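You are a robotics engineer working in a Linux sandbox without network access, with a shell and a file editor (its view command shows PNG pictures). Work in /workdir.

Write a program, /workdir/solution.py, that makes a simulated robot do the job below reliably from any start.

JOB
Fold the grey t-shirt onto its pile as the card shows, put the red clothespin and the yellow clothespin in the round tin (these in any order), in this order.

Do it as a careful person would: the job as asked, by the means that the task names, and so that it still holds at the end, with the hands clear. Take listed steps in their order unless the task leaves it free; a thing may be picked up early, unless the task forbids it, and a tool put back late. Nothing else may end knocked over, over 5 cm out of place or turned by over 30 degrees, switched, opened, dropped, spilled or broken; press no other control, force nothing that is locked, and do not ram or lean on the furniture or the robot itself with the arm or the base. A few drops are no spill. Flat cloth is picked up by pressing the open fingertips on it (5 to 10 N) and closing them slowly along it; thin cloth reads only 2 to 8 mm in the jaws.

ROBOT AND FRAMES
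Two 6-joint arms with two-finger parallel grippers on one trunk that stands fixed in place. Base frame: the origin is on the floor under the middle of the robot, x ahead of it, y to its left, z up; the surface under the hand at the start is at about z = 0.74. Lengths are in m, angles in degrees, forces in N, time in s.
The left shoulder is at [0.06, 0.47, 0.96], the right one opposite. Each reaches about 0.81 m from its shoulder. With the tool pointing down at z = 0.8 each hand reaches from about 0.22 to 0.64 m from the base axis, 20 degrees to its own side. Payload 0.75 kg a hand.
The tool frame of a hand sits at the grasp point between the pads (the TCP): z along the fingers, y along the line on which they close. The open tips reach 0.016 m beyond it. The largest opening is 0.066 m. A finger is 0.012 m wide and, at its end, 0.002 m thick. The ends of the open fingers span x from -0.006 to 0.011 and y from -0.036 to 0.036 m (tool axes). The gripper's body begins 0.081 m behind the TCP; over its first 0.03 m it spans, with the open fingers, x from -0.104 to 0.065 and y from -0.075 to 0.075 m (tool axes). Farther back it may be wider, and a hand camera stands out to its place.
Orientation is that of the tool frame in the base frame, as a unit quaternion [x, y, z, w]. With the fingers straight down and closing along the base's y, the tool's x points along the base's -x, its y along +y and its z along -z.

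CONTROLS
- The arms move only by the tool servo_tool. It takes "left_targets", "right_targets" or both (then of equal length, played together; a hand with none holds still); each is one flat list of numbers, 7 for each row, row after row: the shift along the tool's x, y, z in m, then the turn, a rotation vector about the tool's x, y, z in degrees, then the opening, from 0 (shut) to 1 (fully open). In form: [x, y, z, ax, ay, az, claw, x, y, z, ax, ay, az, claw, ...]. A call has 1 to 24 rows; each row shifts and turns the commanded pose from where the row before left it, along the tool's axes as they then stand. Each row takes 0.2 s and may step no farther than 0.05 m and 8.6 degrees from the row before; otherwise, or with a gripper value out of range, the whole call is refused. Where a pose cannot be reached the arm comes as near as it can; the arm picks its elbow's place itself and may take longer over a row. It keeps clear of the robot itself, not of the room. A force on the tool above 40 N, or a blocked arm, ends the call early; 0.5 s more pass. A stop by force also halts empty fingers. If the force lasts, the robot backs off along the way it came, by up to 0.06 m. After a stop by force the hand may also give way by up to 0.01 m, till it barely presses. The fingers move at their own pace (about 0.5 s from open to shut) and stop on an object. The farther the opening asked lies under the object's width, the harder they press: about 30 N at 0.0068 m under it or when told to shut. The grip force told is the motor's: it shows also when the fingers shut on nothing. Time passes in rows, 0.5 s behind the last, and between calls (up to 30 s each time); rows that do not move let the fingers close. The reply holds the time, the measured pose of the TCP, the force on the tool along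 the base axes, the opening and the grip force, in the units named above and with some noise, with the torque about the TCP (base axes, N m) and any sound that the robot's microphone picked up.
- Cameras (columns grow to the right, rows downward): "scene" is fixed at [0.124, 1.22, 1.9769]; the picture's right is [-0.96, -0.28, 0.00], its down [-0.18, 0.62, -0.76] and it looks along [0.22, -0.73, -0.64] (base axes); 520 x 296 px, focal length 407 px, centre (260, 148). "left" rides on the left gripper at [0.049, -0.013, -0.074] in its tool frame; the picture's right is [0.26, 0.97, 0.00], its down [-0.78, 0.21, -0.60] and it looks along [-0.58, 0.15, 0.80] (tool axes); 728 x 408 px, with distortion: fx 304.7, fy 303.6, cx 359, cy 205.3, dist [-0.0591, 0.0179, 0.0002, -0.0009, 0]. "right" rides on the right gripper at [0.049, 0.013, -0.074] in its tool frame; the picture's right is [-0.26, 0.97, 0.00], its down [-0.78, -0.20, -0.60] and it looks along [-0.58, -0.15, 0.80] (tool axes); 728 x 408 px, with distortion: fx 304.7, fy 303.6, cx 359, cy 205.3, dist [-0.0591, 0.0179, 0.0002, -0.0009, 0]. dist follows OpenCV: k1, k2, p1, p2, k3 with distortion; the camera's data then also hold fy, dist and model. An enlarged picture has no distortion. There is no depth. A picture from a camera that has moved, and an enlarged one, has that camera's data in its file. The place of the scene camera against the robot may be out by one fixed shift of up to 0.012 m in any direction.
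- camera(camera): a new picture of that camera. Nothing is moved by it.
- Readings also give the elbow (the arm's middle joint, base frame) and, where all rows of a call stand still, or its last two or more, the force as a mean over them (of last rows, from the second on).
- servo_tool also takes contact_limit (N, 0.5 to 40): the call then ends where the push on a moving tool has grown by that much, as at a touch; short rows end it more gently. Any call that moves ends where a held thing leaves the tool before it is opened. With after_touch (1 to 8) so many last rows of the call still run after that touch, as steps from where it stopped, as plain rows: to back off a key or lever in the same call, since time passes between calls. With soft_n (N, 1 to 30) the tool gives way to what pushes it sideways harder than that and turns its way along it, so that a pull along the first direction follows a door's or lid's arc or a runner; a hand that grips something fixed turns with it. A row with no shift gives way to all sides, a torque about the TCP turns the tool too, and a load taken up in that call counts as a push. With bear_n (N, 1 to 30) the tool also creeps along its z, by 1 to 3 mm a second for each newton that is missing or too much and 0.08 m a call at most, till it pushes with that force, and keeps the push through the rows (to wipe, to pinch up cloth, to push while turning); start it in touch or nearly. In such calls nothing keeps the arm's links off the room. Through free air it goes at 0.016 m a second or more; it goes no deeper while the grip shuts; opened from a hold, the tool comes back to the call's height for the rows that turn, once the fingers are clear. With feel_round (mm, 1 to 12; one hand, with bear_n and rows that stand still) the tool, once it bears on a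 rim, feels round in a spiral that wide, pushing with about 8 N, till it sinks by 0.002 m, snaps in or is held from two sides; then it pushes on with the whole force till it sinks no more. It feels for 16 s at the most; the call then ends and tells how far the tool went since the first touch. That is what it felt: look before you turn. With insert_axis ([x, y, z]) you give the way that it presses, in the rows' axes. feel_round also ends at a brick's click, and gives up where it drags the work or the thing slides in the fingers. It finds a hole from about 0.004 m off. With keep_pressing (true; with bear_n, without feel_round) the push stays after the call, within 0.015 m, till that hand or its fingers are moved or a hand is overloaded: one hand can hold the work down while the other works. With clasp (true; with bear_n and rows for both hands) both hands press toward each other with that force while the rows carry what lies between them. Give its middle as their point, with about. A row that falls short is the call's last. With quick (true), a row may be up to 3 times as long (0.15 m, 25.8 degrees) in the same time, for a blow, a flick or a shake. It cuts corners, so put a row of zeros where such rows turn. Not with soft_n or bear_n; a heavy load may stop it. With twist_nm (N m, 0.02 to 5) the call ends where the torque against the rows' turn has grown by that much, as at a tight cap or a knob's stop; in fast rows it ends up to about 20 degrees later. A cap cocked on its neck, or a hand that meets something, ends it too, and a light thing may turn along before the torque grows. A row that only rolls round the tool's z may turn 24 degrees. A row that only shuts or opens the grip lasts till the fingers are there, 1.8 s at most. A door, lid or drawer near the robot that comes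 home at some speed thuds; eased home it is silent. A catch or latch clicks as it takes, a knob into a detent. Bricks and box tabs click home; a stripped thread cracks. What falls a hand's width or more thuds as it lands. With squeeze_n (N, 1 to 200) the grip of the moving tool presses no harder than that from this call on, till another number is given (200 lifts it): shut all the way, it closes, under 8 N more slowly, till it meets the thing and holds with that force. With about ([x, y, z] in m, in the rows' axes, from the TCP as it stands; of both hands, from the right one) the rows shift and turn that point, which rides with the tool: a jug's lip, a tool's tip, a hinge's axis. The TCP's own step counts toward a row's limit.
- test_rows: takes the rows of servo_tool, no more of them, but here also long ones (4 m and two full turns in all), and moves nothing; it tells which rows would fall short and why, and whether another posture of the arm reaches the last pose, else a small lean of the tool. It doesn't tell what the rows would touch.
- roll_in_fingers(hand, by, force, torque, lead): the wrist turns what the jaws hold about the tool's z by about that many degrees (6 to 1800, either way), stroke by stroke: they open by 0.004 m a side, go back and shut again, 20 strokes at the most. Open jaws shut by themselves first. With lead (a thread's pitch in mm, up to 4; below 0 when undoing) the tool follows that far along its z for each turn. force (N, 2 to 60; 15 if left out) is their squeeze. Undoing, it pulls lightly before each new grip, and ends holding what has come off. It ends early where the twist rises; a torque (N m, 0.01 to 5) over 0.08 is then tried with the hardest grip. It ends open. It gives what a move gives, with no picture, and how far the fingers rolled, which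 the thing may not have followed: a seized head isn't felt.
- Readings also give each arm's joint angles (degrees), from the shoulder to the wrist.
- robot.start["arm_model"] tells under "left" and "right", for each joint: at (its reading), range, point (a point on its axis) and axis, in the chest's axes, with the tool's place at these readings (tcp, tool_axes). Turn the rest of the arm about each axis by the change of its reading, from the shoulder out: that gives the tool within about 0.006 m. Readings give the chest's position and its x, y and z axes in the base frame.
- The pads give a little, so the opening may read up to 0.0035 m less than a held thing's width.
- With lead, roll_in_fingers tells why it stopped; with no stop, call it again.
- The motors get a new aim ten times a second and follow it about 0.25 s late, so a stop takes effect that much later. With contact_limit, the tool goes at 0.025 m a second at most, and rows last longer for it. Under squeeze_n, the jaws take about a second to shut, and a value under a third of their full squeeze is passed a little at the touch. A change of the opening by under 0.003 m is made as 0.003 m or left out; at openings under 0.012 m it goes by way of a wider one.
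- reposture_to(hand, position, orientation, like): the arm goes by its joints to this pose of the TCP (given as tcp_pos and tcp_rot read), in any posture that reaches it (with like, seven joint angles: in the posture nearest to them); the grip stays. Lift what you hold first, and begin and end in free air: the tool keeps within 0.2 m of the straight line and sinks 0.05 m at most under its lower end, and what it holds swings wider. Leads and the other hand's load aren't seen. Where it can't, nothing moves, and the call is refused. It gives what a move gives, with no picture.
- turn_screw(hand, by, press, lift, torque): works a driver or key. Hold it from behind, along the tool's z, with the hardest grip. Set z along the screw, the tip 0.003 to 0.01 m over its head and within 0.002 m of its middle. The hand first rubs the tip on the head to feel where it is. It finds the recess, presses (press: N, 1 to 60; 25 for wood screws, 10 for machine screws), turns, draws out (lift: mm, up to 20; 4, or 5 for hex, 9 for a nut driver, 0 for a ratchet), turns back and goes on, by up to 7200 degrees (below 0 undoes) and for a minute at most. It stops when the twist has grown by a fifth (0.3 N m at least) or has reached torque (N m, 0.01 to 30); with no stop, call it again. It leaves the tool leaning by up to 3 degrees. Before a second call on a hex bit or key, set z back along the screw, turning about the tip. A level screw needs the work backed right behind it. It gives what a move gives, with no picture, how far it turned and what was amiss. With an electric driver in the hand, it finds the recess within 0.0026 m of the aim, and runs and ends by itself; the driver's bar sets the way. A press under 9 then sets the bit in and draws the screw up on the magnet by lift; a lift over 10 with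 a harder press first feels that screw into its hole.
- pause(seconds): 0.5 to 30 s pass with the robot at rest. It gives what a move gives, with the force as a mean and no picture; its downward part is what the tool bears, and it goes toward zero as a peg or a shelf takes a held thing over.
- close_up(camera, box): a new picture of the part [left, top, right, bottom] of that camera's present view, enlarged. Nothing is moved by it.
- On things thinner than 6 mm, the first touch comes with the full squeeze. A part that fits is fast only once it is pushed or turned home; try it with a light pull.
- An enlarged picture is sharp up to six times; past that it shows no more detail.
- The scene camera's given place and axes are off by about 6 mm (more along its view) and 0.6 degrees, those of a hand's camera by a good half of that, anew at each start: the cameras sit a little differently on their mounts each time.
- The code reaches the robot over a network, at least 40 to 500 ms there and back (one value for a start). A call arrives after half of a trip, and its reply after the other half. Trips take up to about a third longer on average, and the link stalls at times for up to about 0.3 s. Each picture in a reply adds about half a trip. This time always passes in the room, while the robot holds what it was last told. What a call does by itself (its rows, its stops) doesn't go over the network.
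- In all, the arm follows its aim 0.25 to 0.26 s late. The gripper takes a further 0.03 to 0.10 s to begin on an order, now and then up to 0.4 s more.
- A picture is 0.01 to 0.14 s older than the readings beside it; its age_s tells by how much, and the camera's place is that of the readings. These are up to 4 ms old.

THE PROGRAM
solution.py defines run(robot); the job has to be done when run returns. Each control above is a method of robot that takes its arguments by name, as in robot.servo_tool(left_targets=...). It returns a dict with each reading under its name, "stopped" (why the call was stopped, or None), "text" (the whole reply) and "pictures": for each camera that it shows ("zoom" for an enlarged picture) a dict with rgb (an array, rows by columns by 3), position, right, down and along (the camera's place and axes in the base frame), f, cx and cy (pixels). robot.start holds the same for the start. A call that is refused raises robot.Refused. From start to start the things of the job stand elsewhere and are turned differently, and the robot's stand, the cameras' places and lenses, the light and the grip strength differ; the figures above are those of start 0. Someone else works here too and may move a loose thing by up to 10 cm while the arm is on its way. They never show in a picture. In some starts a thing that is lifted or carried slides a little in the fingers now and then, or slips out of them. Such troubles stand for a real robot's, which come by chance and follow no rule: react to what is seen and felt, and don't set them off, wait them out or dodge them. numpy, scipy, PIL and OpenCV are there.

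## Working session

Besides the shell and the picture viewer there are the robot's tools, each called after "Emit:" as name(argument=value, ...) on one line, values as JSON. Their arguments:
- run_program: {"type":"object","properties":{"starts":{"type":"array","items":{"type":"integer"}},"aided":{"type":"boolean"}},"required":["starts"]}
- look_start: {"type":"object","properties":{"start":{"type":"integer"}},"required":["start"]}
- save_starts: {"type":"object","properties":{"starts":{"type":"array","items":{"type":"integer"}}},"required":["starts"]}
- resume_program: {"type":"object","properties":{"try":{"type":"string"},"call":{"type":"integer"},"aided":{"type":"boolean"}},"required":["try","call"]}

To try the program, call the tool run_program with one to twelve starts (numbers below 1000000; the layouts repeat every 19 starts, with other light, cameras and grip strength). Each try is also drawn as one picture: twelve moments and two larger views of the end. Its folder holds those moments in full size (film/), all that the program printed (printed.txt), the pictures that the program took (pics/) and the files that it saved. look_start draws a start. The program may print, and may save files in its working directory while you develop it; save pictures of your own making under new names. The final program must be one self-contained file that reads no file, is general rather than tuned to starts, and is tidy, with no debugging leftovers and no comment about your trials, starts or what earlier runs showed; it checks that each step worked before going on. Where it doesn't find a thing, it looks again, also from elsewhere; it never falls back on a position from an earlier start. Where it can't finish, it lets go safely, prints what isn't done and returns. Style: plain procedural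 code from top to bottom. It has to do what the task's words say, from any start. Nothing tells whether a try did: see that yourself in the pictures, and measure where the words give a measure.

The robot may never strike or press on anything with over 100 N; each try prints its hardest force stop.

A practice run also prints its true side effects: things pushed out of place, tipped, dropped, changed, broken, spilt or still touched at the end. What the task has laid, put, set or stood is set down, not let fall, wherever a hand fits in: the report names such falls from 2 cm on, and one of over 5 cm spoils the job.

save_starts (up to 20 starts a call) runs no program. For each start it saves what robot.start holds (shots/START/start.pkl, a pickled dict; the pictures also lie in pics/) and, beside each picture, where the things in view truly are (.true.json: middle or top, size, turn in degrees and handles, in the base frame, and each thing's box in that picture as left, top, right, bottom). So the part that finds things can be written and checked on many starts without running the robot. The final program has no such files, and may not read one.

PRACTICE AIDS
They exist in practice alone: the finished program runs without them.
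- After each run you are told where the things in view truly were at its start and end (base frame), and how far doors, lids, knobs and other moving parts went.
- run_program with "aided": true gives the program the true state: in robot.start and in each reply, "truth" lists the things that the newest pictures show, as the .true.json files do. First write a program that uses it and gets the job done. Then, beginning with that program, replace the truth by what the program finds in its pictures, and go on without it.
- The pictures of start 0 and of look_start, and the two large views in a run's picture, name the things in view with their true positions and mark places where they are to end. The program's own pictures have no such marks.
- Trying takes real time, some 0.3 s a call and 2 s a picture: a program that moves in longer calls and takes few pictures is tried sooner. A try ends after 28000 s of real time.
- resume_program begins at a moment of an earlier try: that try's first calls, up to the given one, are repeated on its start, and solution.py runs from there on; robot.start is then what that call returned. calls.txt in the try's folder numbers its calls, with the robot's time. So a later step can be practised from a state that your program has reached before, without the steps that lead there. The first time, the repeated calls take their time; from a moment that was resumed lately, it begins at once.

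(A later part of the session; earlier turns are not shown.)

```bash
cd /workdir; ls; ls src dev runs | head -150; wc -l src/*.py
```

```text
__pycache__
dev
old
pics
runs
shots
solution.py
src
start0
v
dev:
__pycache__
base.py
big.py
big2.py
build.sh
cal1.py
cal2.py
cal3.py
cal4.py
cal5.py
cal6.py
dbg.py
exp1.py
exp2.py
exp3.py
fake.py
fake2.py
fk2.py
fk3.py
flow.py
fr.py
ld.py
masks.pkl
mkres.py
mont.py
obs.pkl
ov.py
ov2.py
ov3.py
ov4.py
pinerr.py
res.py
seq.py
sheet.py
st1.py
st2.py
st3.py
states.py
sv.py
t_fit.py
t_fit2.py
t_map.py
t_off.py
t_park.py
t_tin.py
tl.py
var1.py
vis.py
wipes.py
wrap.py
x_air.py
x_bare.py
x_stereo.py

runs:
002_start3
003_start0
003_start15
003_start18
004_start0
004_start1
004_start11
004_start12
004_start13
004_start15
004_start16
004_start18
004_start4
004_start6
004_start8
004_start9
005_start0
005_start1
005_start10
005_start11
005_start2
005_start3
005_start4
005_start5
005_start6
005_start7
005_start8
005_start9
006_start12
006_start13
006_start14
006_start15
006_start16
006_start17
006_start18
007_start0
007_start1
007_start10
007_start11
007_start2
007_start3
007_start4
007_start5
007_start6
007_start7
008_start2
009_start0
009_start1
009_start10
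009_start11
009_start14
009_start15
009_start17
009_start18
009_start2
009_start4
009_start5
009_start8
010_start0
010_start1
010_start11
010_start14
010_start15
010_start18
010_start2
010_start3
010_start4
010_start6
010_start7
010_start8
011_start7
012_start18
013_start0
013_start1
013_start11
013_start14
013_start15
013_start18
013_start2
013_start3
013_start4
013_start6
013_start7
013_start8
014_start0
014_start1
014_start11
014_start12
014_start15
014_start17
014_start2
014_start3
014_start4
014_start6
  360 src/a_core.py
  316 src/b_see.py
  238 src/c_things.py
  137 src/d_cloth.py
  221 src/e_shirt.py
  284 src/f_pile.py
   23 src/g_run.py
 1579 total
```

```bash
cd /workdir; cat src/a_core.py src/b_see.py
```

```text
import itertools
import re

import cv2
import numpy as np
from scipy.spatial import cKDTree
from scipy.spatial.transform import Rotation

HANDS = ("left", "right")
SIDE = {"left": 1, "right": -1}
SHOULDER = {"left": np.array([0.06, 0.47, 0.96]), "right": np.array([0.06, -0.47, 0.96])}
TABLE = 0.74
UP = np.array([0.0, 0.0, 1.0])

# What is known during one run: the robot, its last reply, the aims of the hands, the map.
S = {}


# ---------------------------------------------------------------- small geometry

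def vec(*values):
    return np.array(values, float)


def at(xy, z):
    return vec(xy[0], xy[1], z)


def length(v):
    return float(np.linalg.norm(v))


def unit(v):
    return np.asarray(v, float) / max(length(v), 1e-9)


def heading(v):
    return float(np.degrees(np.arctan2(v[1], v[0])))


def toward(degrees):
    return vec(np.cos(np.radians(degrees)), np.sin(np.radians(degrees)))


def across(v):
    return vec(-v[1], v[0])


def wrap(degrees, period=360):
    return (degrees + period / 2) % period - period / 2


def spin(axis, degrees):
    """Rotation about the x, y or z axis (0, 1, 2)."""
    c, s = np.cos(np.radians(degrees)), np.sin(np.radians(degrees))
    j, k = (axis + 1) % 3, (axis + 2) % 3
    R = np.eye(3)
    R[j, j], R[j, k], R[k, j], R[k, k] = c, -s, s, c
    return R


def tipped(R, degrees, azimuth):
    """R with a downward tool leaned so that its fingers point more toward the azimuth."""
    return spin(2, azimuth) @ spin(1, -degrees) @ spin(2, -azimuth) @ R


def tool(closing, lean=0.0, azimuth=0.0):
    """Tool pointing down, closing along the given heading, then leaned toward the azimuth."""
    return tipped(spin(2, closing - 90) @ np.diag([-1.0, 1.0, -1.0]), lean, azimuth)


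def turn_between(R1, R2):
    return Rotation.from_matrix(R1.T @ R2).as_rotvec(degrees=True)


# ---------------------------------------------------------------- the arms

UPPER_ARM, FOREARM, HAND = vec(0.06, 0.0, 0.3), 0.3, 0.2
FLANGE = np.array([[0.0, 0.0, 1.0], [0.0, 1.0, 0.0], [-1.0, 0.0, 0.0]])
MIRROR = vec(-1, 1, 1, -1, 1, -1)
LOWEST_JOINTS = vec(-150, -85, 22, -110, 8, -170)
HIGHEST_JOINTS = vec(150, 68.5, 165, 110, 123, 170)


def chain(hand, q):
    """Elbow, wrist, TCP and tool axes for waist, shoulder, elbow, roll, pitch and roll angles."""
    R = spin(2, q[0])
    elbow = SHOULDER[hand] + R @ spin(1, q[1]) @ UPPER_ARM
    R = R @ spin(1, q[1] + q[2] - 90)
    wrist = elbow + FOREARM * R[:, 0]
    R = R @ spin(0, q[3]) @ spin(1, q[4])
    return elbow, wrist, wrist + HAND * R[:, 0], R @ spin(0, q[5]) @ FLANGE


def pose_of(hand, q):
    return chain(hand, q)[2:]


def joints_for(hand, p, R):
    """Joint angles of the elbow-up posture for a pose, or None beyond the arm's length."""
    w = p - HAND * R[:, 2] - SHOULDER[hand]
    d, a, b = length(w), length(UPPER_ARM), FOREARM
    if not 0.02 < d < a + b - 1e-4:
        return None
    crank = np.arctan2(UPPER_ARM[0], UPPER_ARM[2])
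    shoulder = np.arctan2(length(w[:2]), w[2]) - np.arccos((a * a + d * d - b * b) / (2 * a * d)) - crank
    elbow = np.pi - np.arccos((a * a + b * b - d * d) / (2 * a * b)) + crank
    M = (spin(2, heading(w)) @ spin(1, np.degrees(shoulder + elbow) - 90)).T @ R @ FLANGE.T
    return np.degrees([np.arctan2(w[1], w[0]), shoulder, elbow, np.arctan2(M[1, 0], -M[2, 0]),
                       np.arccos(np.clip(M[0, 0], -1, 1)), np.arctan2(M[0, 1], M[0, 2])])


def read_joints(hand, reply):
    q = np.delete(reply[hand + "_joint angles"], 2)
    return q * MIRROR if hand == "left" else q


def reaches(hand, p, R):
    q = joints_for(hand, p, R)
    if q is None:
        return False
    q = q - S["errors"][hand][:6]
    return bool(np.all(q >= LOWEST_JOINTS) and np.all(q <= HIGHEST_JOINTS))


def clears_stand(p, R):
    """Whether the gripper's body stays off the robot's own stand."""
    x, _, z = p - 0.11 * R[:, 2]
    return p[0] > 0.21 and x > 0.255 - 0.65 * (z - 0.87)


def other(hand):
    return HANDS[hand == "left"]


def bearing(hand, p):
    return heading(np.asarray(p[:2]) - SHOULDER[hand][:2])


def within_reach(hand, p, R):
    """The pose itself, or else with the least outward lean, or else drawn in toward the shoulder."""
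    inward = unit(SHOULDER[hand] + 0.1 * UP - p)
    for short in np.arange(0, 0.3, 0.004):
        for lean in range(0, 100, 1 if short == 0 else 3):
            pose = p + short * inward, tipped(R, lean, bearing(hand, p))
            if pose[0][2] + (0.07 if pose[1][2, 2] > -0.62 else 1) < TABLE + 0.14:
                break
            if reaches(hand, *pose):
                return pose
    return None


def where(hand):
    """The true pose of the TCP: the readings, corrected by the calibration."""
    reply = S["reply"]
    read = np.array(reply[hand + "_tcp_pos"]), Rotation.from_quat(reply[hand + "_tcp_rot"]).as_matrix()
    q = read_joints(hand, reply)
    (p0, R0), (p1, R1) = pose_of(hand, q), pose_of(hand, q + S["errors"][hand][:6])
    return read[0] + p1 - p0, R1 @ R0.T @ read[1]


def fingertips(p, R):
    return p + R @ vec(0.0025, 0, 0.016)


def tcp_for(tips, R):
    return tips - R @ vec(0.0025, 0, 0.016)


def call(name, **arguments):
    reply = getattr(S["robot"], name)(**arguments)
    if "left_tcp_pos" in reply:
        S["reply"] = reply
    return reply


def take_stock(hand):
    """Go on from where the hand is measured to be."""
    reply = S["reply"]
    S["sent"][hand] = np.array(reply[hand + "_tcp_pos"]), Rotation.from_quat(reply[hand + "_tcp_rot"]).as_matrix()
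    S["aim"][hand] = (*where(hand), S["aim"][hand][2])


def turning(hand, start, end, count):
    """The tool's axes between two poses: a small turn is made directly, a large one as the joints go."""
    q0, q1 = joints_for(hand, *start[:2]), joints_for(hand, *end[:2])
    turn, shares = turn_between(start[1], end[1]), np.linspace(0, 1, count + 1)
    if q0 is None or q1 is None or (length(turn) < 45 and np.abs(q1 - q0).max() < 150):
        return start[1] @ Rotation.from_rotvec(np.outer(shares, turn), degrees=True).as_matrix()
    return [pose_of(hand, q0 + f * (q1 - q0))[1] for f in shares]


def plan_leg(hand, start, end, count):
    """Poses along a straight line."""
    poses = []
    for f, R in zip(np.arange(1, count + 1) / count, turning(hand, start, end, count)[1:]):
        pose = within_reach(hand, start[0] + f * (end[0] - start[0]), R) or (poses[-1] if poses else start)[:2]
        poses.append((*pose, start[2] + f * (end[2] - start[2])))
    return poses


def as_sent(hand, pose):
    q = joints_for(hand, *pose[:2])
    return pose[:2] if q is None else pose_of(hand, q - S["errors"][hand][:6])


def move(*way, tries=3):
    """Move through waypoints {hand: (position, axes, opening)}; None keeps a value.

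    A waypoint may also give "rows" (at least so many) or "step" (m per row at most).
    Returns False if the robot ended the move early. High over the table, where the joints' friction
    alone can pass for a push, the move is taken up again after a stop.
    """
    hands = [h for h in HANDS if any(h in w for w in way)]
    if not hands:
        return True
    aim, sent = dict(S["aim"]), dict(S["sent"])
    rows = []
    for n, w in enumerate(way):
        ends, count = {}, w.get("rows", 1)
        for h in hands:
            p, R, grip = [old if new is None else new for old, new in zip(aim[h], w.get(h, (None,) * 3))]
            ends[h] = (*(within_reach(h, p, R) or aim[h][:2]), grip)
            axes = turning(h, aim[h], ends[h], 6)
            count = max(count, length(ends[h][0] - aim[h][0]) / w.get("step", 0.046),
                        6 * max(length(turn_between(a, b)) for a, b in zip(axes, axes[1:])) / 8.2)
        for poses in zip(*[plan_leg(h, aim[h], ends[h], int(np.ceil(count - 1e-6))) for h in hands]):
            goal = {h: as_sent(h, pose) for h, pose in zip(hands, poses)}
            shift = {h: goal[h][0] - sent[h][0] for h in hands}
            turn = {h: turn_between(sent[h][1], goal[h][1]) for h in hands}
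            parts = int(max(max(length(shift[h]) / 0.0495, length(turn[h]) / 8.55) for h in hands)) + 1
            for _ in range(parts):
                row = {"waypoint": n}
                for h, pose in zip(hands, poses):
                    p, R = sent[h]
                    sent[h] = p + shift[h] / parts, R @ Rotation.from_rotvec(turn[h] / parts, degrees=True).as_matrix()
                    row[h] = [*(R.T @ shift[h] / parts), *(turn[h] / parts), np.clip(pose[2], 0, 1)], sent[h], pose
                rows.append(row)
        aim.update(ends)
    for batch in np.array_split(rows, -(-len(rows) // 24)):
        targets = {h + "_targets": [float(v) for row in batch for v in row[h][0]] for h in hands}
        reply = call("servo_tool", **targets)
        for h in hands:
            _, S["sent"][h], S["aim"][h] = batch[-1][h]
        if reply["stopped"] or "out of reach" in reply["text"]:
            for h in hands:
                take_stock(h)
            pushed = re.match(r"stopped in row (\d+).*force", reply["stopped"] or "")
            if pushed and tries > 1 and all(S["aim"][h][0][2] > TABLE + 0.2 for h in hands):
                return move(*way[batch[min(int(pushed[1]), len(batch)) - 1]["waypoint"]:], tries=tries - 1)
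            return False
    return True


def lag(hand):
    """How far the hand has come to rest short of its aim."""
    return S["aim"][hand][0] - where(hand)[0]


def posture(hand, q, grip=1.0):
    """Waypoint for joint angles that are given for the left arm."""
    return (*pose_of(hand, vec(*q) * (1 if hand == "left" else MIRROR)), grip)


# ---------------------------------------------------------------- cameras

# The open fingers in a picture of the left hand's camera; the right one sees them mirrored.
FINGERS = ([(0, 85), (290, 80), (292, 140), (157, 408), (0, 408)],
           [(425, 175), (450, 130), (660, 226), (728, 236), (728, 408), (460, 408)])
# Likely size of each error: six joint offsets (degrees), the camera's turn (degrees) and shift (m).
ERROR_SIZE = vec(1.5, 1.0, 1.0, 3, 3, 3, 0.3, 0.3, 0.3, 0.0025, 0.0025, 0.0025)


def photograph(hand):
    picture = call("camera", camera=hand)["pictures"][hand]
    clear = np.zeros(picture["rgb"].shape[:2], np.uint8)
    clear[3:-3, 3:-3] = 1
    cv2.fillPoly(clear, [np.array(finger) for finger in FINGERS], 0)
    return {"hand": hand, "picture": picture, "joints": read_joints(hand, S["reply"]),
            "clear": clear if hand == "left" else clear[:, ::-1].copy(), "other": where(other(hand))}


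def camera_pose(view, errors):
    """True place and axes (as columns: right, down, along) of the camera that took a view."""
    picture, hand, q = view["picture"], view["hand"], view["joints"]
    (p0, R0), (p1, R1) = pose_of(hand, q), pose_of(hand, q + errors[:6])
    axes = R1 @ R0.T @ np.array([picture["right"], picture["down"], picture["along"]]).T
    axes = axes @ spin(0, errors[6]) @ spin(1, errors[7]) @ spin(2, errors[8])
    return p1 + R1 @ R0.T @ (np.array(picture["position"]) - p0) + axes @ errors[9:12], axes


def pixels_of(view, points):
    """Where points of the base frame show in a view, and the camera's place."""
    picture = view["picture"]
    place, axes = camera_pose(view, S["errors"][view["hand"]])
    d = (points - place) @ axes
    x, y = np.moveaxis(d[..., :2] / np.maximum(d[..., 2:], 1e-3), -1, 0)
    r2 = np.minimum(x * x + y * y, 3.0)
    k1, k2, p1, p2, k3 = picture["dist"]
    gain = 1 + r2 * (k1 + r2 * (k2 + r2 * k3))
    u = picture["cx"] + picture["f"] * (x * gain + 2 * p1 * x * y + p2 * (r2 + 2 * x * x))
    v = picture["cy"] + picture["fy"] * (y * gain + 2 * p2 * x * y + p1 * (r2 + 2 * y * y))
    return np.where((r2 < 3.0)[..., None], np.stack([u, v], -1) - 0.5, -1e4).astype(np.float32), place


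def features(view):
    """Rays (in the camera's axes) and descriptors of the distinctive spots of a view."""
    picture = view["picture"]
    grey = cv2.cvtColor(picture["rgb"], cv2.COLOR_RGB2GRAY)
    spots, marks = cv2.SIFT_create(1200, contrastThreshold=0.015).detectAndCompute(grey, view["clear"])
    if len(spots) < 3:
        return np.zeros((3, 3)), np.zeros((3, 128), np.float32)
    K = np.array([[picture["f"], 0, picture["cx"]], [0, picture["fy"], picture["cy"]], [0, 0, 1]])
    flat = cv2.undistortPoints(np.array([[s.pt] for s in spots]) + 0.25, K, vec(*picture["dist"]))[:, 0]
    rays = np.c_[flat, np.ones(len(flat))]
    return rays / np.linalg.norm(rays, axis=1)[:, None], np.sqrt(marks / marks.sum(1, keepdims=True))


def calibrate(views):
    """Find the joint and camera errors for which the rays to the same spots meet. Returns how many do."""
    found = [features(view) for view in views]
    pairs = []
    for i, j in itertools.combinations(range(len(views)), 2):
        alike = found[i][1] @ found[j][1].T
        best = alike.argmax(1)
        second, first = np.sqrt(np.maximum(2 - 2 * np.sort(alike, 1)[:, -2:], 0)).T
        for n in np.flatnonzero((first < 0.75 * second) & (alike.argmax(0)[best] == np.arange(len(best)))):
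            pairs.append([i, j, *found[i][0][n], *found[j][0][best[n]]])
    if len(pairs) < 50:
        return 0
    pairs = np.array(pairs)
    i, j = pairs[:, :2].astype(int).T

    def misses(x):
        errors = dict(zip(HANDS, x.reshape(2, -1) * ERROR_SIZE))
        places, axes = map(np.array, zip(*[camera_pose(view, errors[view["hand"]]) for view in views]))
        a, b = np.einsum("nij,nj->ni", axes[i], pairs[:, 2:5]), np.einsum("nij,nj->ni", axes[j], pairs[:, 5:8])
        base = places[j] - places[i]
        spread = (np.cross(a, base) ** 2).sum(1) + (np.cross(b, base) ** 2).sum(1)
        return views[0]["picture"]["f"] * (np.cross(a, b) * base).sum(1) / np.sqrt(spread + 1e-12)

    x = np.zeros(2 * len(ERROR_SIZE))
    for scale in (25, 20, 15, 12, 8, 6, 4, 3, 2, 1.5, 1, 1, 0.8, 0.8, 0.8):
        miss = misses(x)
        slope = np.array([misses(x + 1e-4 * e) - miss for e in np.eye(len(x))]).T / 1e-4
        weight = 1 / (scale * (1 + (miss / scale) ** 2)) ** 2
        x -= np.linalg.solve(slope.T @ (slope * weight[:, None]) + np.eye(len(x)), slope.T @ (weight * miss) + x)
    S["errors"] = dict(zip(HANDS, x.reshape(2, -1) * ERROR_SIZE))
    for hand in HANDS:
        q = joints_for(hand, *S["sent"][hand])
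        S["aim"][hand] = (*pose_of(hand, q + S["errors"][hand][:6]), S["aim"][hand][2])
    return int(np.sum(np.abs(misses(x)) < 1.5))


def begin(robot):
    S.clear()
    S.update(robot=robot, reply=robot.start, sent={}, closing={}, axes={}, aim={h: (None, None, 1.0) for h in HANDS},
             errors={h: np.zeros(len(ERROR_SIZE)) for h in HANDS})
    for hand in HANDS:
        take_stock(hand)
# ---------------------------------------------------------------- looking at the table

# Postures of the left arm (the right one mirrors them) for the first look round.
SURVEY = [(-42, 27, 73, 0, 82, 0), (-40, 15, 85, 10, 70, 40), (-40, -1, 66, 24, 112, 39),
          (-36, -24, 74, -24, 112, -29), (-30, 0, 100, -35, 75, -60), (-15, 6, 43, -55, 107, -100),
          (20, -22, 60, -25, 110, -90), (0, -17, 31, 0, 98, -160), (-32, 1, 33, -9, 90, -160),
          (-28, -4, 42, -48, 112, -101)]
OVERVIEW = SURVEY[-1]
ASIDE = (10, *OVERVIEW[1:])
TIN_RADIUS, TIN_RIM = 0.055, TABLE + 0.05
PINS = ("red", "yellow")
SIZE = {"tin": TIN_RADIUS, "red": 0.037, "yellow": 0.037}
GRIPPER = np.array([*itertools.product((-0.11, 0.08), (-0.08, 0.08), (-0.07, -0.2)), (0, 0, 0.016)])
# Charts are top views: rows run along x, columns along y.
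CELL = 0.002
CORNER = vec(0.1, -0.9)
GRID = np.stack(np.meshgrid(np.arange(0.1, 0.9, CELL), np.arange(-0.9, 0.64, CELL), indexing="ij"), -1)


def cell_of(xy):
    """Column and row of points, as OpenCV wants them."""
    return np.round((np.asarray(xy)[..., :2] - CORNER) / CELL).astype(np.int32)[..., ::-1]


def disc(radius):
    size = 2 * int(round(radius / CELL)) + 1
    return cv2.getStructuringElement(cv2.MORPH_ELLIPSE, (size, size))


def grown(mask, margin):
    """The mask widened by a margin, or narrowed by a negative one."""
    change = cv2.dilate if margin > 0 else cv2.erode
    return change(mask.astype(np.uint8), disc(abs(margin))) > 0


def blobs(mask):
    """The connected parts of a mask, largest first."""
    count, labels, stats, _ = cv2.connectedComponentsWithStats(mask.astype(np.uint8))
    return [labels == n for n in sorted(range(1, count), key=lambda n: -stats[n, 4])[:12]]


def area(mask):
    return mask.sum() * CELL * CELL


def filled(mask):
    outlines, _ = cv2.findContours(mask.astype(np.uint8), cv2.RETR_EXTERNAL, cv2.CHAIN_APPROX_NONE)
    return cv2.drawContours(np.zeros(mask.shape, np.uint8), outlines, -1, 1, -1) > 0


def outline(mask):
    outlines, _ = cv2.findContours(mask.astype(np.uint8), cv2.RETR_EXTERNAL, cv2.CHAIN_APPROX_NONE)
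    return CORNER + CELL * max(outlines, key=len)[:, 0, ::-1]


def patch(corners):
    return cv2.fillPoly(np.zeros(GRID.shape[:2], np.uint8), [cell_of(corners)], 1) > 0


def spot_of(xy, radius):
    return np.linalg.norm(GRID - xy, axis=2) < radius


def clearance(mask):
    """For each spot, how far it is from the mask."""
    return CELL * cv2.distanceTransform((~mask).astype(np.uint8), cv2.DIST_L2, 5)


def value_at(image, xy):
    column, row = np.moveaxis(cell_of(xy), -1, 0)
    return image[row.clip(0, image.shape[0] - 1), column.clip(0, image.shape[1] - 1)]


def hidden_by_hand(view, place, z):
    """The part of the level z that the other hand hides from a camera above it."""
    p, R = view["other"]
    corners = p + GRIPPER @ R.T
    if corners[:, 2].max() > place[2] - 0.1:
        return np.zeros(GRID.shape[:2], bool)
    shadow = place + (corners - place) * (place[2] - z) / (place[2] - corners[:, 2:])
    return patch(cv2.convexHull(shadow[:, :2].astype(np.float32))[:, 0])


def tones(rgb, wood):
    """Colours as they compare with the wood's."""
    red, green, blue = np.moveaxis(np.log(rgb / wood), -1, 0)
    return {"light": green, "warm": red - blue, "red": (red - green > 0.45) & (red > -1.4),
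            "yellow": (green - blue > 0.42) & (red - green < 0.17) & (green > -1.0)}


def chart(view, z):
    """A view laid onto the level z: its colours against the wood's, what it covers, how steeply."""
    points = np.dstack([GRID, np.full(GRID.shape[:2], z)])
    pixels, place = pixels_of(view, points)
    rgb = cv2.GaussianBlur(view["picture"]["rgb"].astype(np.float32), (0, 0), 0.6) + 3
    rgb = cv2.remap(rgb, pixels, None, cv2.INTER_LINEAR, borderValue=(3, 3, 3))
    seen = (cv2.remap(view["clear"], pixels, None, cv2.INTER_NEAREST) > 0) & ~hidden_by_hand(view, place, z)
    slant = np.linalg.norm(GRID - place[:2], axis=2) / (place[2] - z)
    if "wood" not in view:
        warm = seen & (rgb[..., 0] > 1.3 * rgb[..., 2]) & (rgb[..., 0] > 90) & S.get("table", GRID[..., 0] > 0.25)
        view["wood"] = np.median(rgb[warm], axis=0) if warm.sum() > 500 else vec(180, 150, 106)
    return {"seen": seen & (slant < 2.2), "slant": slant, "rgb": rgb, **tones(rgb, view["wood"])}


def merged(charts):
    """Each spot as the steepest view of it shows it."""
    best = np.argmin([np.where(c["seen"], c["slant"], 9) for c in charts], axis=0)
    rows, columns = np.indices(best.shape)
    return {key: np.array([c[key] for c in charts])[best, rows, columns] for key in charts[0]}


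def is_wood(c):
    return c["seen"] & (c["warm"] > -0.27) & (c["light"] > -1.0) & ~c["yellow"] & ~c["red"]


def views_from(q, hands=HANDS):
    move({h: posture(h, q) for h in hands}, {"rows": 2})
    return [photograph(h) for h in hands]


def look(hands=HANDS):
    return views_from(OVERVIEW, hands)


def watching(hand, xy, distance):
    """Waypoint from which the hand's camera sees a place on the table as steeply as it can."""
    azimuth = bearing(hand, xy)
    for lean in range(-10, 70, 4):
        R = tool(azimuth + 90, lean, azimuth)
        p = at(xy, TABLE) - R @ (distance * vec(-0.34, 0, 0.94) + vec(0.049, 0, -0.074))
        if reaches(hand, p, R):
            break
    return p, R, 1.0


def look_at(hand, xy, distance):
    p, R, grip = watching(hand, xy, distance)
    move({hand: (p, R, grip)}, {"rows": 2})
    return [photograph(hand)]


def wood_share(views, z):
    """For each spot of the level z, the share of the views in which it shows wood (-1 if unseen)."""
    charts = [chart(view, z) for view in views]
    seen = np.sum([c["seen"] for c in charts], axis=0)
    return np.where(seen > 0, np.sum([is_wood(c) for c in charts], axis=0) / np.maximum(seen, 1), -1)


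def find_pin(views, colour):
    """Middle and heading of a clothespin that lies on the table, from the steepest view of it."""
    found, free = [], grown(S["table"], 0.02) & ~grown(S["pile"]["mask"], 0.016)
    for view in views:
        c = chart(view, TABLE + 0.007)
        for blob in blobs(grown(grown(c[colour] & c["seen"] & free, 0.004), -0.004)):
            points = GRID[blob]
            if len(points) < 50:
                break
            along = np.linalg.svd(points - points.mean(0), full_matrices=False)[2]
            low, high = (points @ along.T).min(0), (points @ along.T).max(0)
            ring = grown(blob, 0.016) & ~grown(blob, 0.008)
            if 0.055 < high[0] - low[0] < 0.09 and high[1] - low[1] < 0.035 and c["seen"][ring].all() \
                    and is_wood(c)[ring].mean() > 0.5:
                found.append((c["slant"][blob].mean(), (low + high) / 2 @ along, heading(along[0])))
    return min(found, key=lambda f: f[0])[1:] if found else None


def find_tin(views):
    """Middle of the tin: at the height of its rim it is a disc of metal with wood all round."""
    share = wood_share(views, TIN_RIM)
    metal, wood = ((share >= 0) & (share < 0.4)).astype(np.float32), (share > 0.4).astype(np.float32)
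    steps = np.arange(-36, 37) * CELL
    radius = np.hypot(*np.meshgrid(steps, steps))

    def mean_over(image, inner, outer):
        ring = ((radius >= inner) & (radius <= outer)).astype(np.float32)
        return cv2.filter2D(image.astype(np.float32), -1, ring / ring.sum())

    score = (mean_over(metal, 0, 0.04) + mean_over(metal, 0.04, TIN_RADIUS - 0.002)
             + mean_over(wood, TIN_RADIUS + 0.002, 0.07)) * (S["table"] & ~S["tall"] & ~S["pile"]["mask"])
    return GRID[score > score.max() - 0.01].mean(0) if score.max() > 2.6 else None


def find_thing(views, name):
    """Middle and heading of the tin or a clothespin, or None."""
    if name in PINS:
        return find_pin(views, name)
    middle = find_tin(views)
    return None if middle is None else (middle, 0.0)


def find_pile(views):
    """Footprint of the pile and the way its collars point; the print lies at the end away from them."""
    share = wood_share(views, TABLE + 0.03)
    c = merged([chart(view, TABLE + 0.035) for view in views])
    solid = (((share >= 0) & (share < 0.35) & (c["light"] < -0.2)) | grown(c["yellow"], 0.004)) & S["table"]
    solid = filled(grown(grown(solid, 0.004), -0.004))
    best = None
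    for core in blobs(grown(solid, -0.04)):
        blob = grown(core, 0.056) & solid
        _, size, angle = cv2.minAreaRect(GRID[blob].astype(np.float32))
        mark = blob & c["yellow"]
        square = area(blob) / (size[0] * size[1])
        if 0.03 < area(blob) < 0.08 and area(mark) > 0.002 and (best is None or square > best[0]):
            middle = GRID[blob].mean(0)
            rough = heading(middle - GRID[mark].mean(0))
            best = square, {"mask": blob, "middle": middle, "collar": toward(rough + wrap(angle - rough, 90))}
    return best[1] if best and best[0] > 0.8 else None


def map_table(views):
    """Note the table's edges and what stands on it for good. Returns False if the pile isn't found."""
    share = wood_share(views, TABLE)
    top = blobs(grown(share > 0.85, -0.012))[0]
    x, y = GRID[..., 0], GRID[..., 1]
    S["near"] = np.percentile(np.where(top, x, 9).min(0)[top.any(0)], 30) - 0.012
    S["left"] = np.percentile(np.where(top, y, -9).max(1)[top.any(1)], 60) + 0.012
    S["right"] = np.percentile(np.where(top, y, 9).min(1)[top.any(1)], 25) - 0.012
    S["table"] = (x > S["near"]) & (y < S["left"]) & (y > S["right"])
    S["pile"] = find_pile(views)
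    if S["pile"] is None:
        return False
    c = merged([chart(view, TABLE) for view in views])
    solid = S["table"] & (share >= 0) & (share < 0.3) & ~c["yellow"] & ~c["red"]
    white = grown(grown(solid & (c["light"] > -0.15), 0.008), -0.02)
    S["tall"] = np.any([grown(blob, 0.02) for blob in blobs(white) if GRID[blob][:, 0].max() > 0.7] + [x > 9], axis=0)
    # The shirt is laid out with the middle of its near edge here and its collar to the left.
    S["spot"] = vec(max(0.285, S["near"] + 0.027), min(0.06, S["left"] - 0.275))
    return True


def find_shirt(views, z=TABLE + 0.004):
    """Mask of the shirt that is being worked on, and of its print; None if it isn't seen."""
    c = merged([chart(view, z) for view in views])
    free = S["table"] & ~S["tall"] & ~grown(S["pile"]["mask"], 0.012)
    for name, (middle, _) in S["things"].items():
        free &= ~spot_of(middle, SIZE[name] + 0.012)
    cloth = c["seen"] & free & (((c["warm"] < -0.27) & (c["light"] < 0.1)) | c["yellow"])
    parts = blobs(grown(grown(filled(grown(grown(cloth, 0.004), -0.004)), -0.006), 0.006))
    if not parts or area(parts[0]) < 0.008:
        return None
    return {"mask": parts[0], "print": grown(parts[0], -0.006) & c["yellow"], "chart": c}


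def see_shirt(*hands, thick=False):
    """Look at the shirt with these hands' cameras."""
    for _ in range(3):
        if move({h: posture(h, OVERVIEW) for h in hands}, {"rows": 1}):
            break
        rise(hands, 0.25)
    return find_shirt([photograph(h) for h in hands], TABLE + (0.016 if thick else 0.004))


# The outline of a flat t-shirt: so far to the right of its middle line, so far up from its hem.
SLEEVE_TIP, HEM_CORNER = (0.272, 0.36), (0.173, 0.0)
TOP_EDGE = [(0.0, 0.457), (0.035, 0.462), (0.057, 0.475), (0.16, 0.431), SLEEVE_TIP, (0.212, 0.27)]
HALF = np.array([*TOP_EDGE, (0.174, 0.282), HEM_CORNER])
PATTERN = np.vstack([HALF, HALF[:0:-1] * (-1, 1)])


def on_pattern(fit, points):
    """Where points of the pattern lie on the table."""
    return fit["hem"] + np.asarray(points) @ np.array([-across(fit["up"]), fit["up"]])


def fit_pattern(shirt, collars, beyond):
    """Match the pattern to the part of the shirt beyond an x, with its collar toward one of the headings.

    Gives the middle of the hem, the way up to the collar, and the mean gap between the outlines.
    """
    valid = shirt["chart"]["seen"] & (GRID[..., 0] > beyond) & (GRID[..., 1] < S["left"] - 0.01)
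    weight = (valid * (2 * shirt["mask"] - 1)).astype(np.float32)[::2, 200::2]
    fits = []
    for collar in collars:
        up = toward(collar)
        corners = on_pattern({"hem": -0.23 * up, "up": up}, PATTERN)[:, ::-1] / (2 * CELL) + 75
        stencil = cv2.fillPoly(np.zeros((151, 151), np.uint8), [np.round(8 * corners).astype(np.int32)], 1, shift=3)
        score = cv2.filter2D(weight, -1, stencil.astype(np.float32), borderType=cv2.BORDER_CONSTANT)
        _, best, _, (column, row) = cv2.minMaxLoc(score)
        fits.append((best, collar, GRID[::2, 200::2][row, column] - 0.23 * up))
    best, collar, hem = max(fits, key=lambda fit: fit[0])
    edge = CELL * max(value_at(valid, outline(shirt["mask"])).sum(), 1)
    return {"hem": hem, "up": toward(collar), "gap": (np.sum(weight > 0) - best) * (2 * CELL) ** 2 / edge, "edge": edge}


def fit_part(shirt, fit, corners):
    """Refine a match for the part of the pattern's outline that runs through these corners."""
    points = np.vstack([np.linspace(a, b, int(length(vec(*b) - a) / 0.005)) for a, b in zip(corners, corners[1:])])
    edge, fit = cKDTree(outline(shirt["mask"])), dict(fit)
    for _ in range(80):
        placed = on_pattern(fit, points)
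        placed = placed[placed[:, 1] <= max(S["left"] - 0.012, np.percentile(placed[:, 1], 20))]
        misses, nearest = edge.query(placed)
        weight = 1 / (0.004 + misses)
        a, b = (np.average(p, 0, weight) for p in (placed, edge.data[nearest]))
        H = (weight[:, None] * (placed - a)).T @ (edge.data[nearest] - b)
        R = spin(2, heading((H[0, 0] + H[1, 1], H[0, 1] - H[1, 0])))[:2, :2]
        fit.update(hem=b + R @ (fit["hem"] - a), up=R @ fit["up"], gap=np.percentile(misses, 90))
    return fit


def survey():
    """Look all round, calibrate arms and cameras, and find everything. Returns what is missing."""
    views = []
    for postures in (SURVEY, SURVEY[-2::-1]):
        views += [view for q in postures for view in views_from(q)]
        calibrate(views[-2 * len(SURVEY):])
        missing = ["pile"]
        if map_table(views):
            found = {name: find_thing(views[4:], name) for name in SIZE}
            S["things"] = {name: place for name, place in found.items() if place is not None}
            heap = find_shirt(views[-4:])
            S["heap"] = heap and heap["mask"]
            missing = [name for name in SIZE if found[name] is None] + ["shirt"] * (heap is None)
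        if not missing:
            break
    return missing
```

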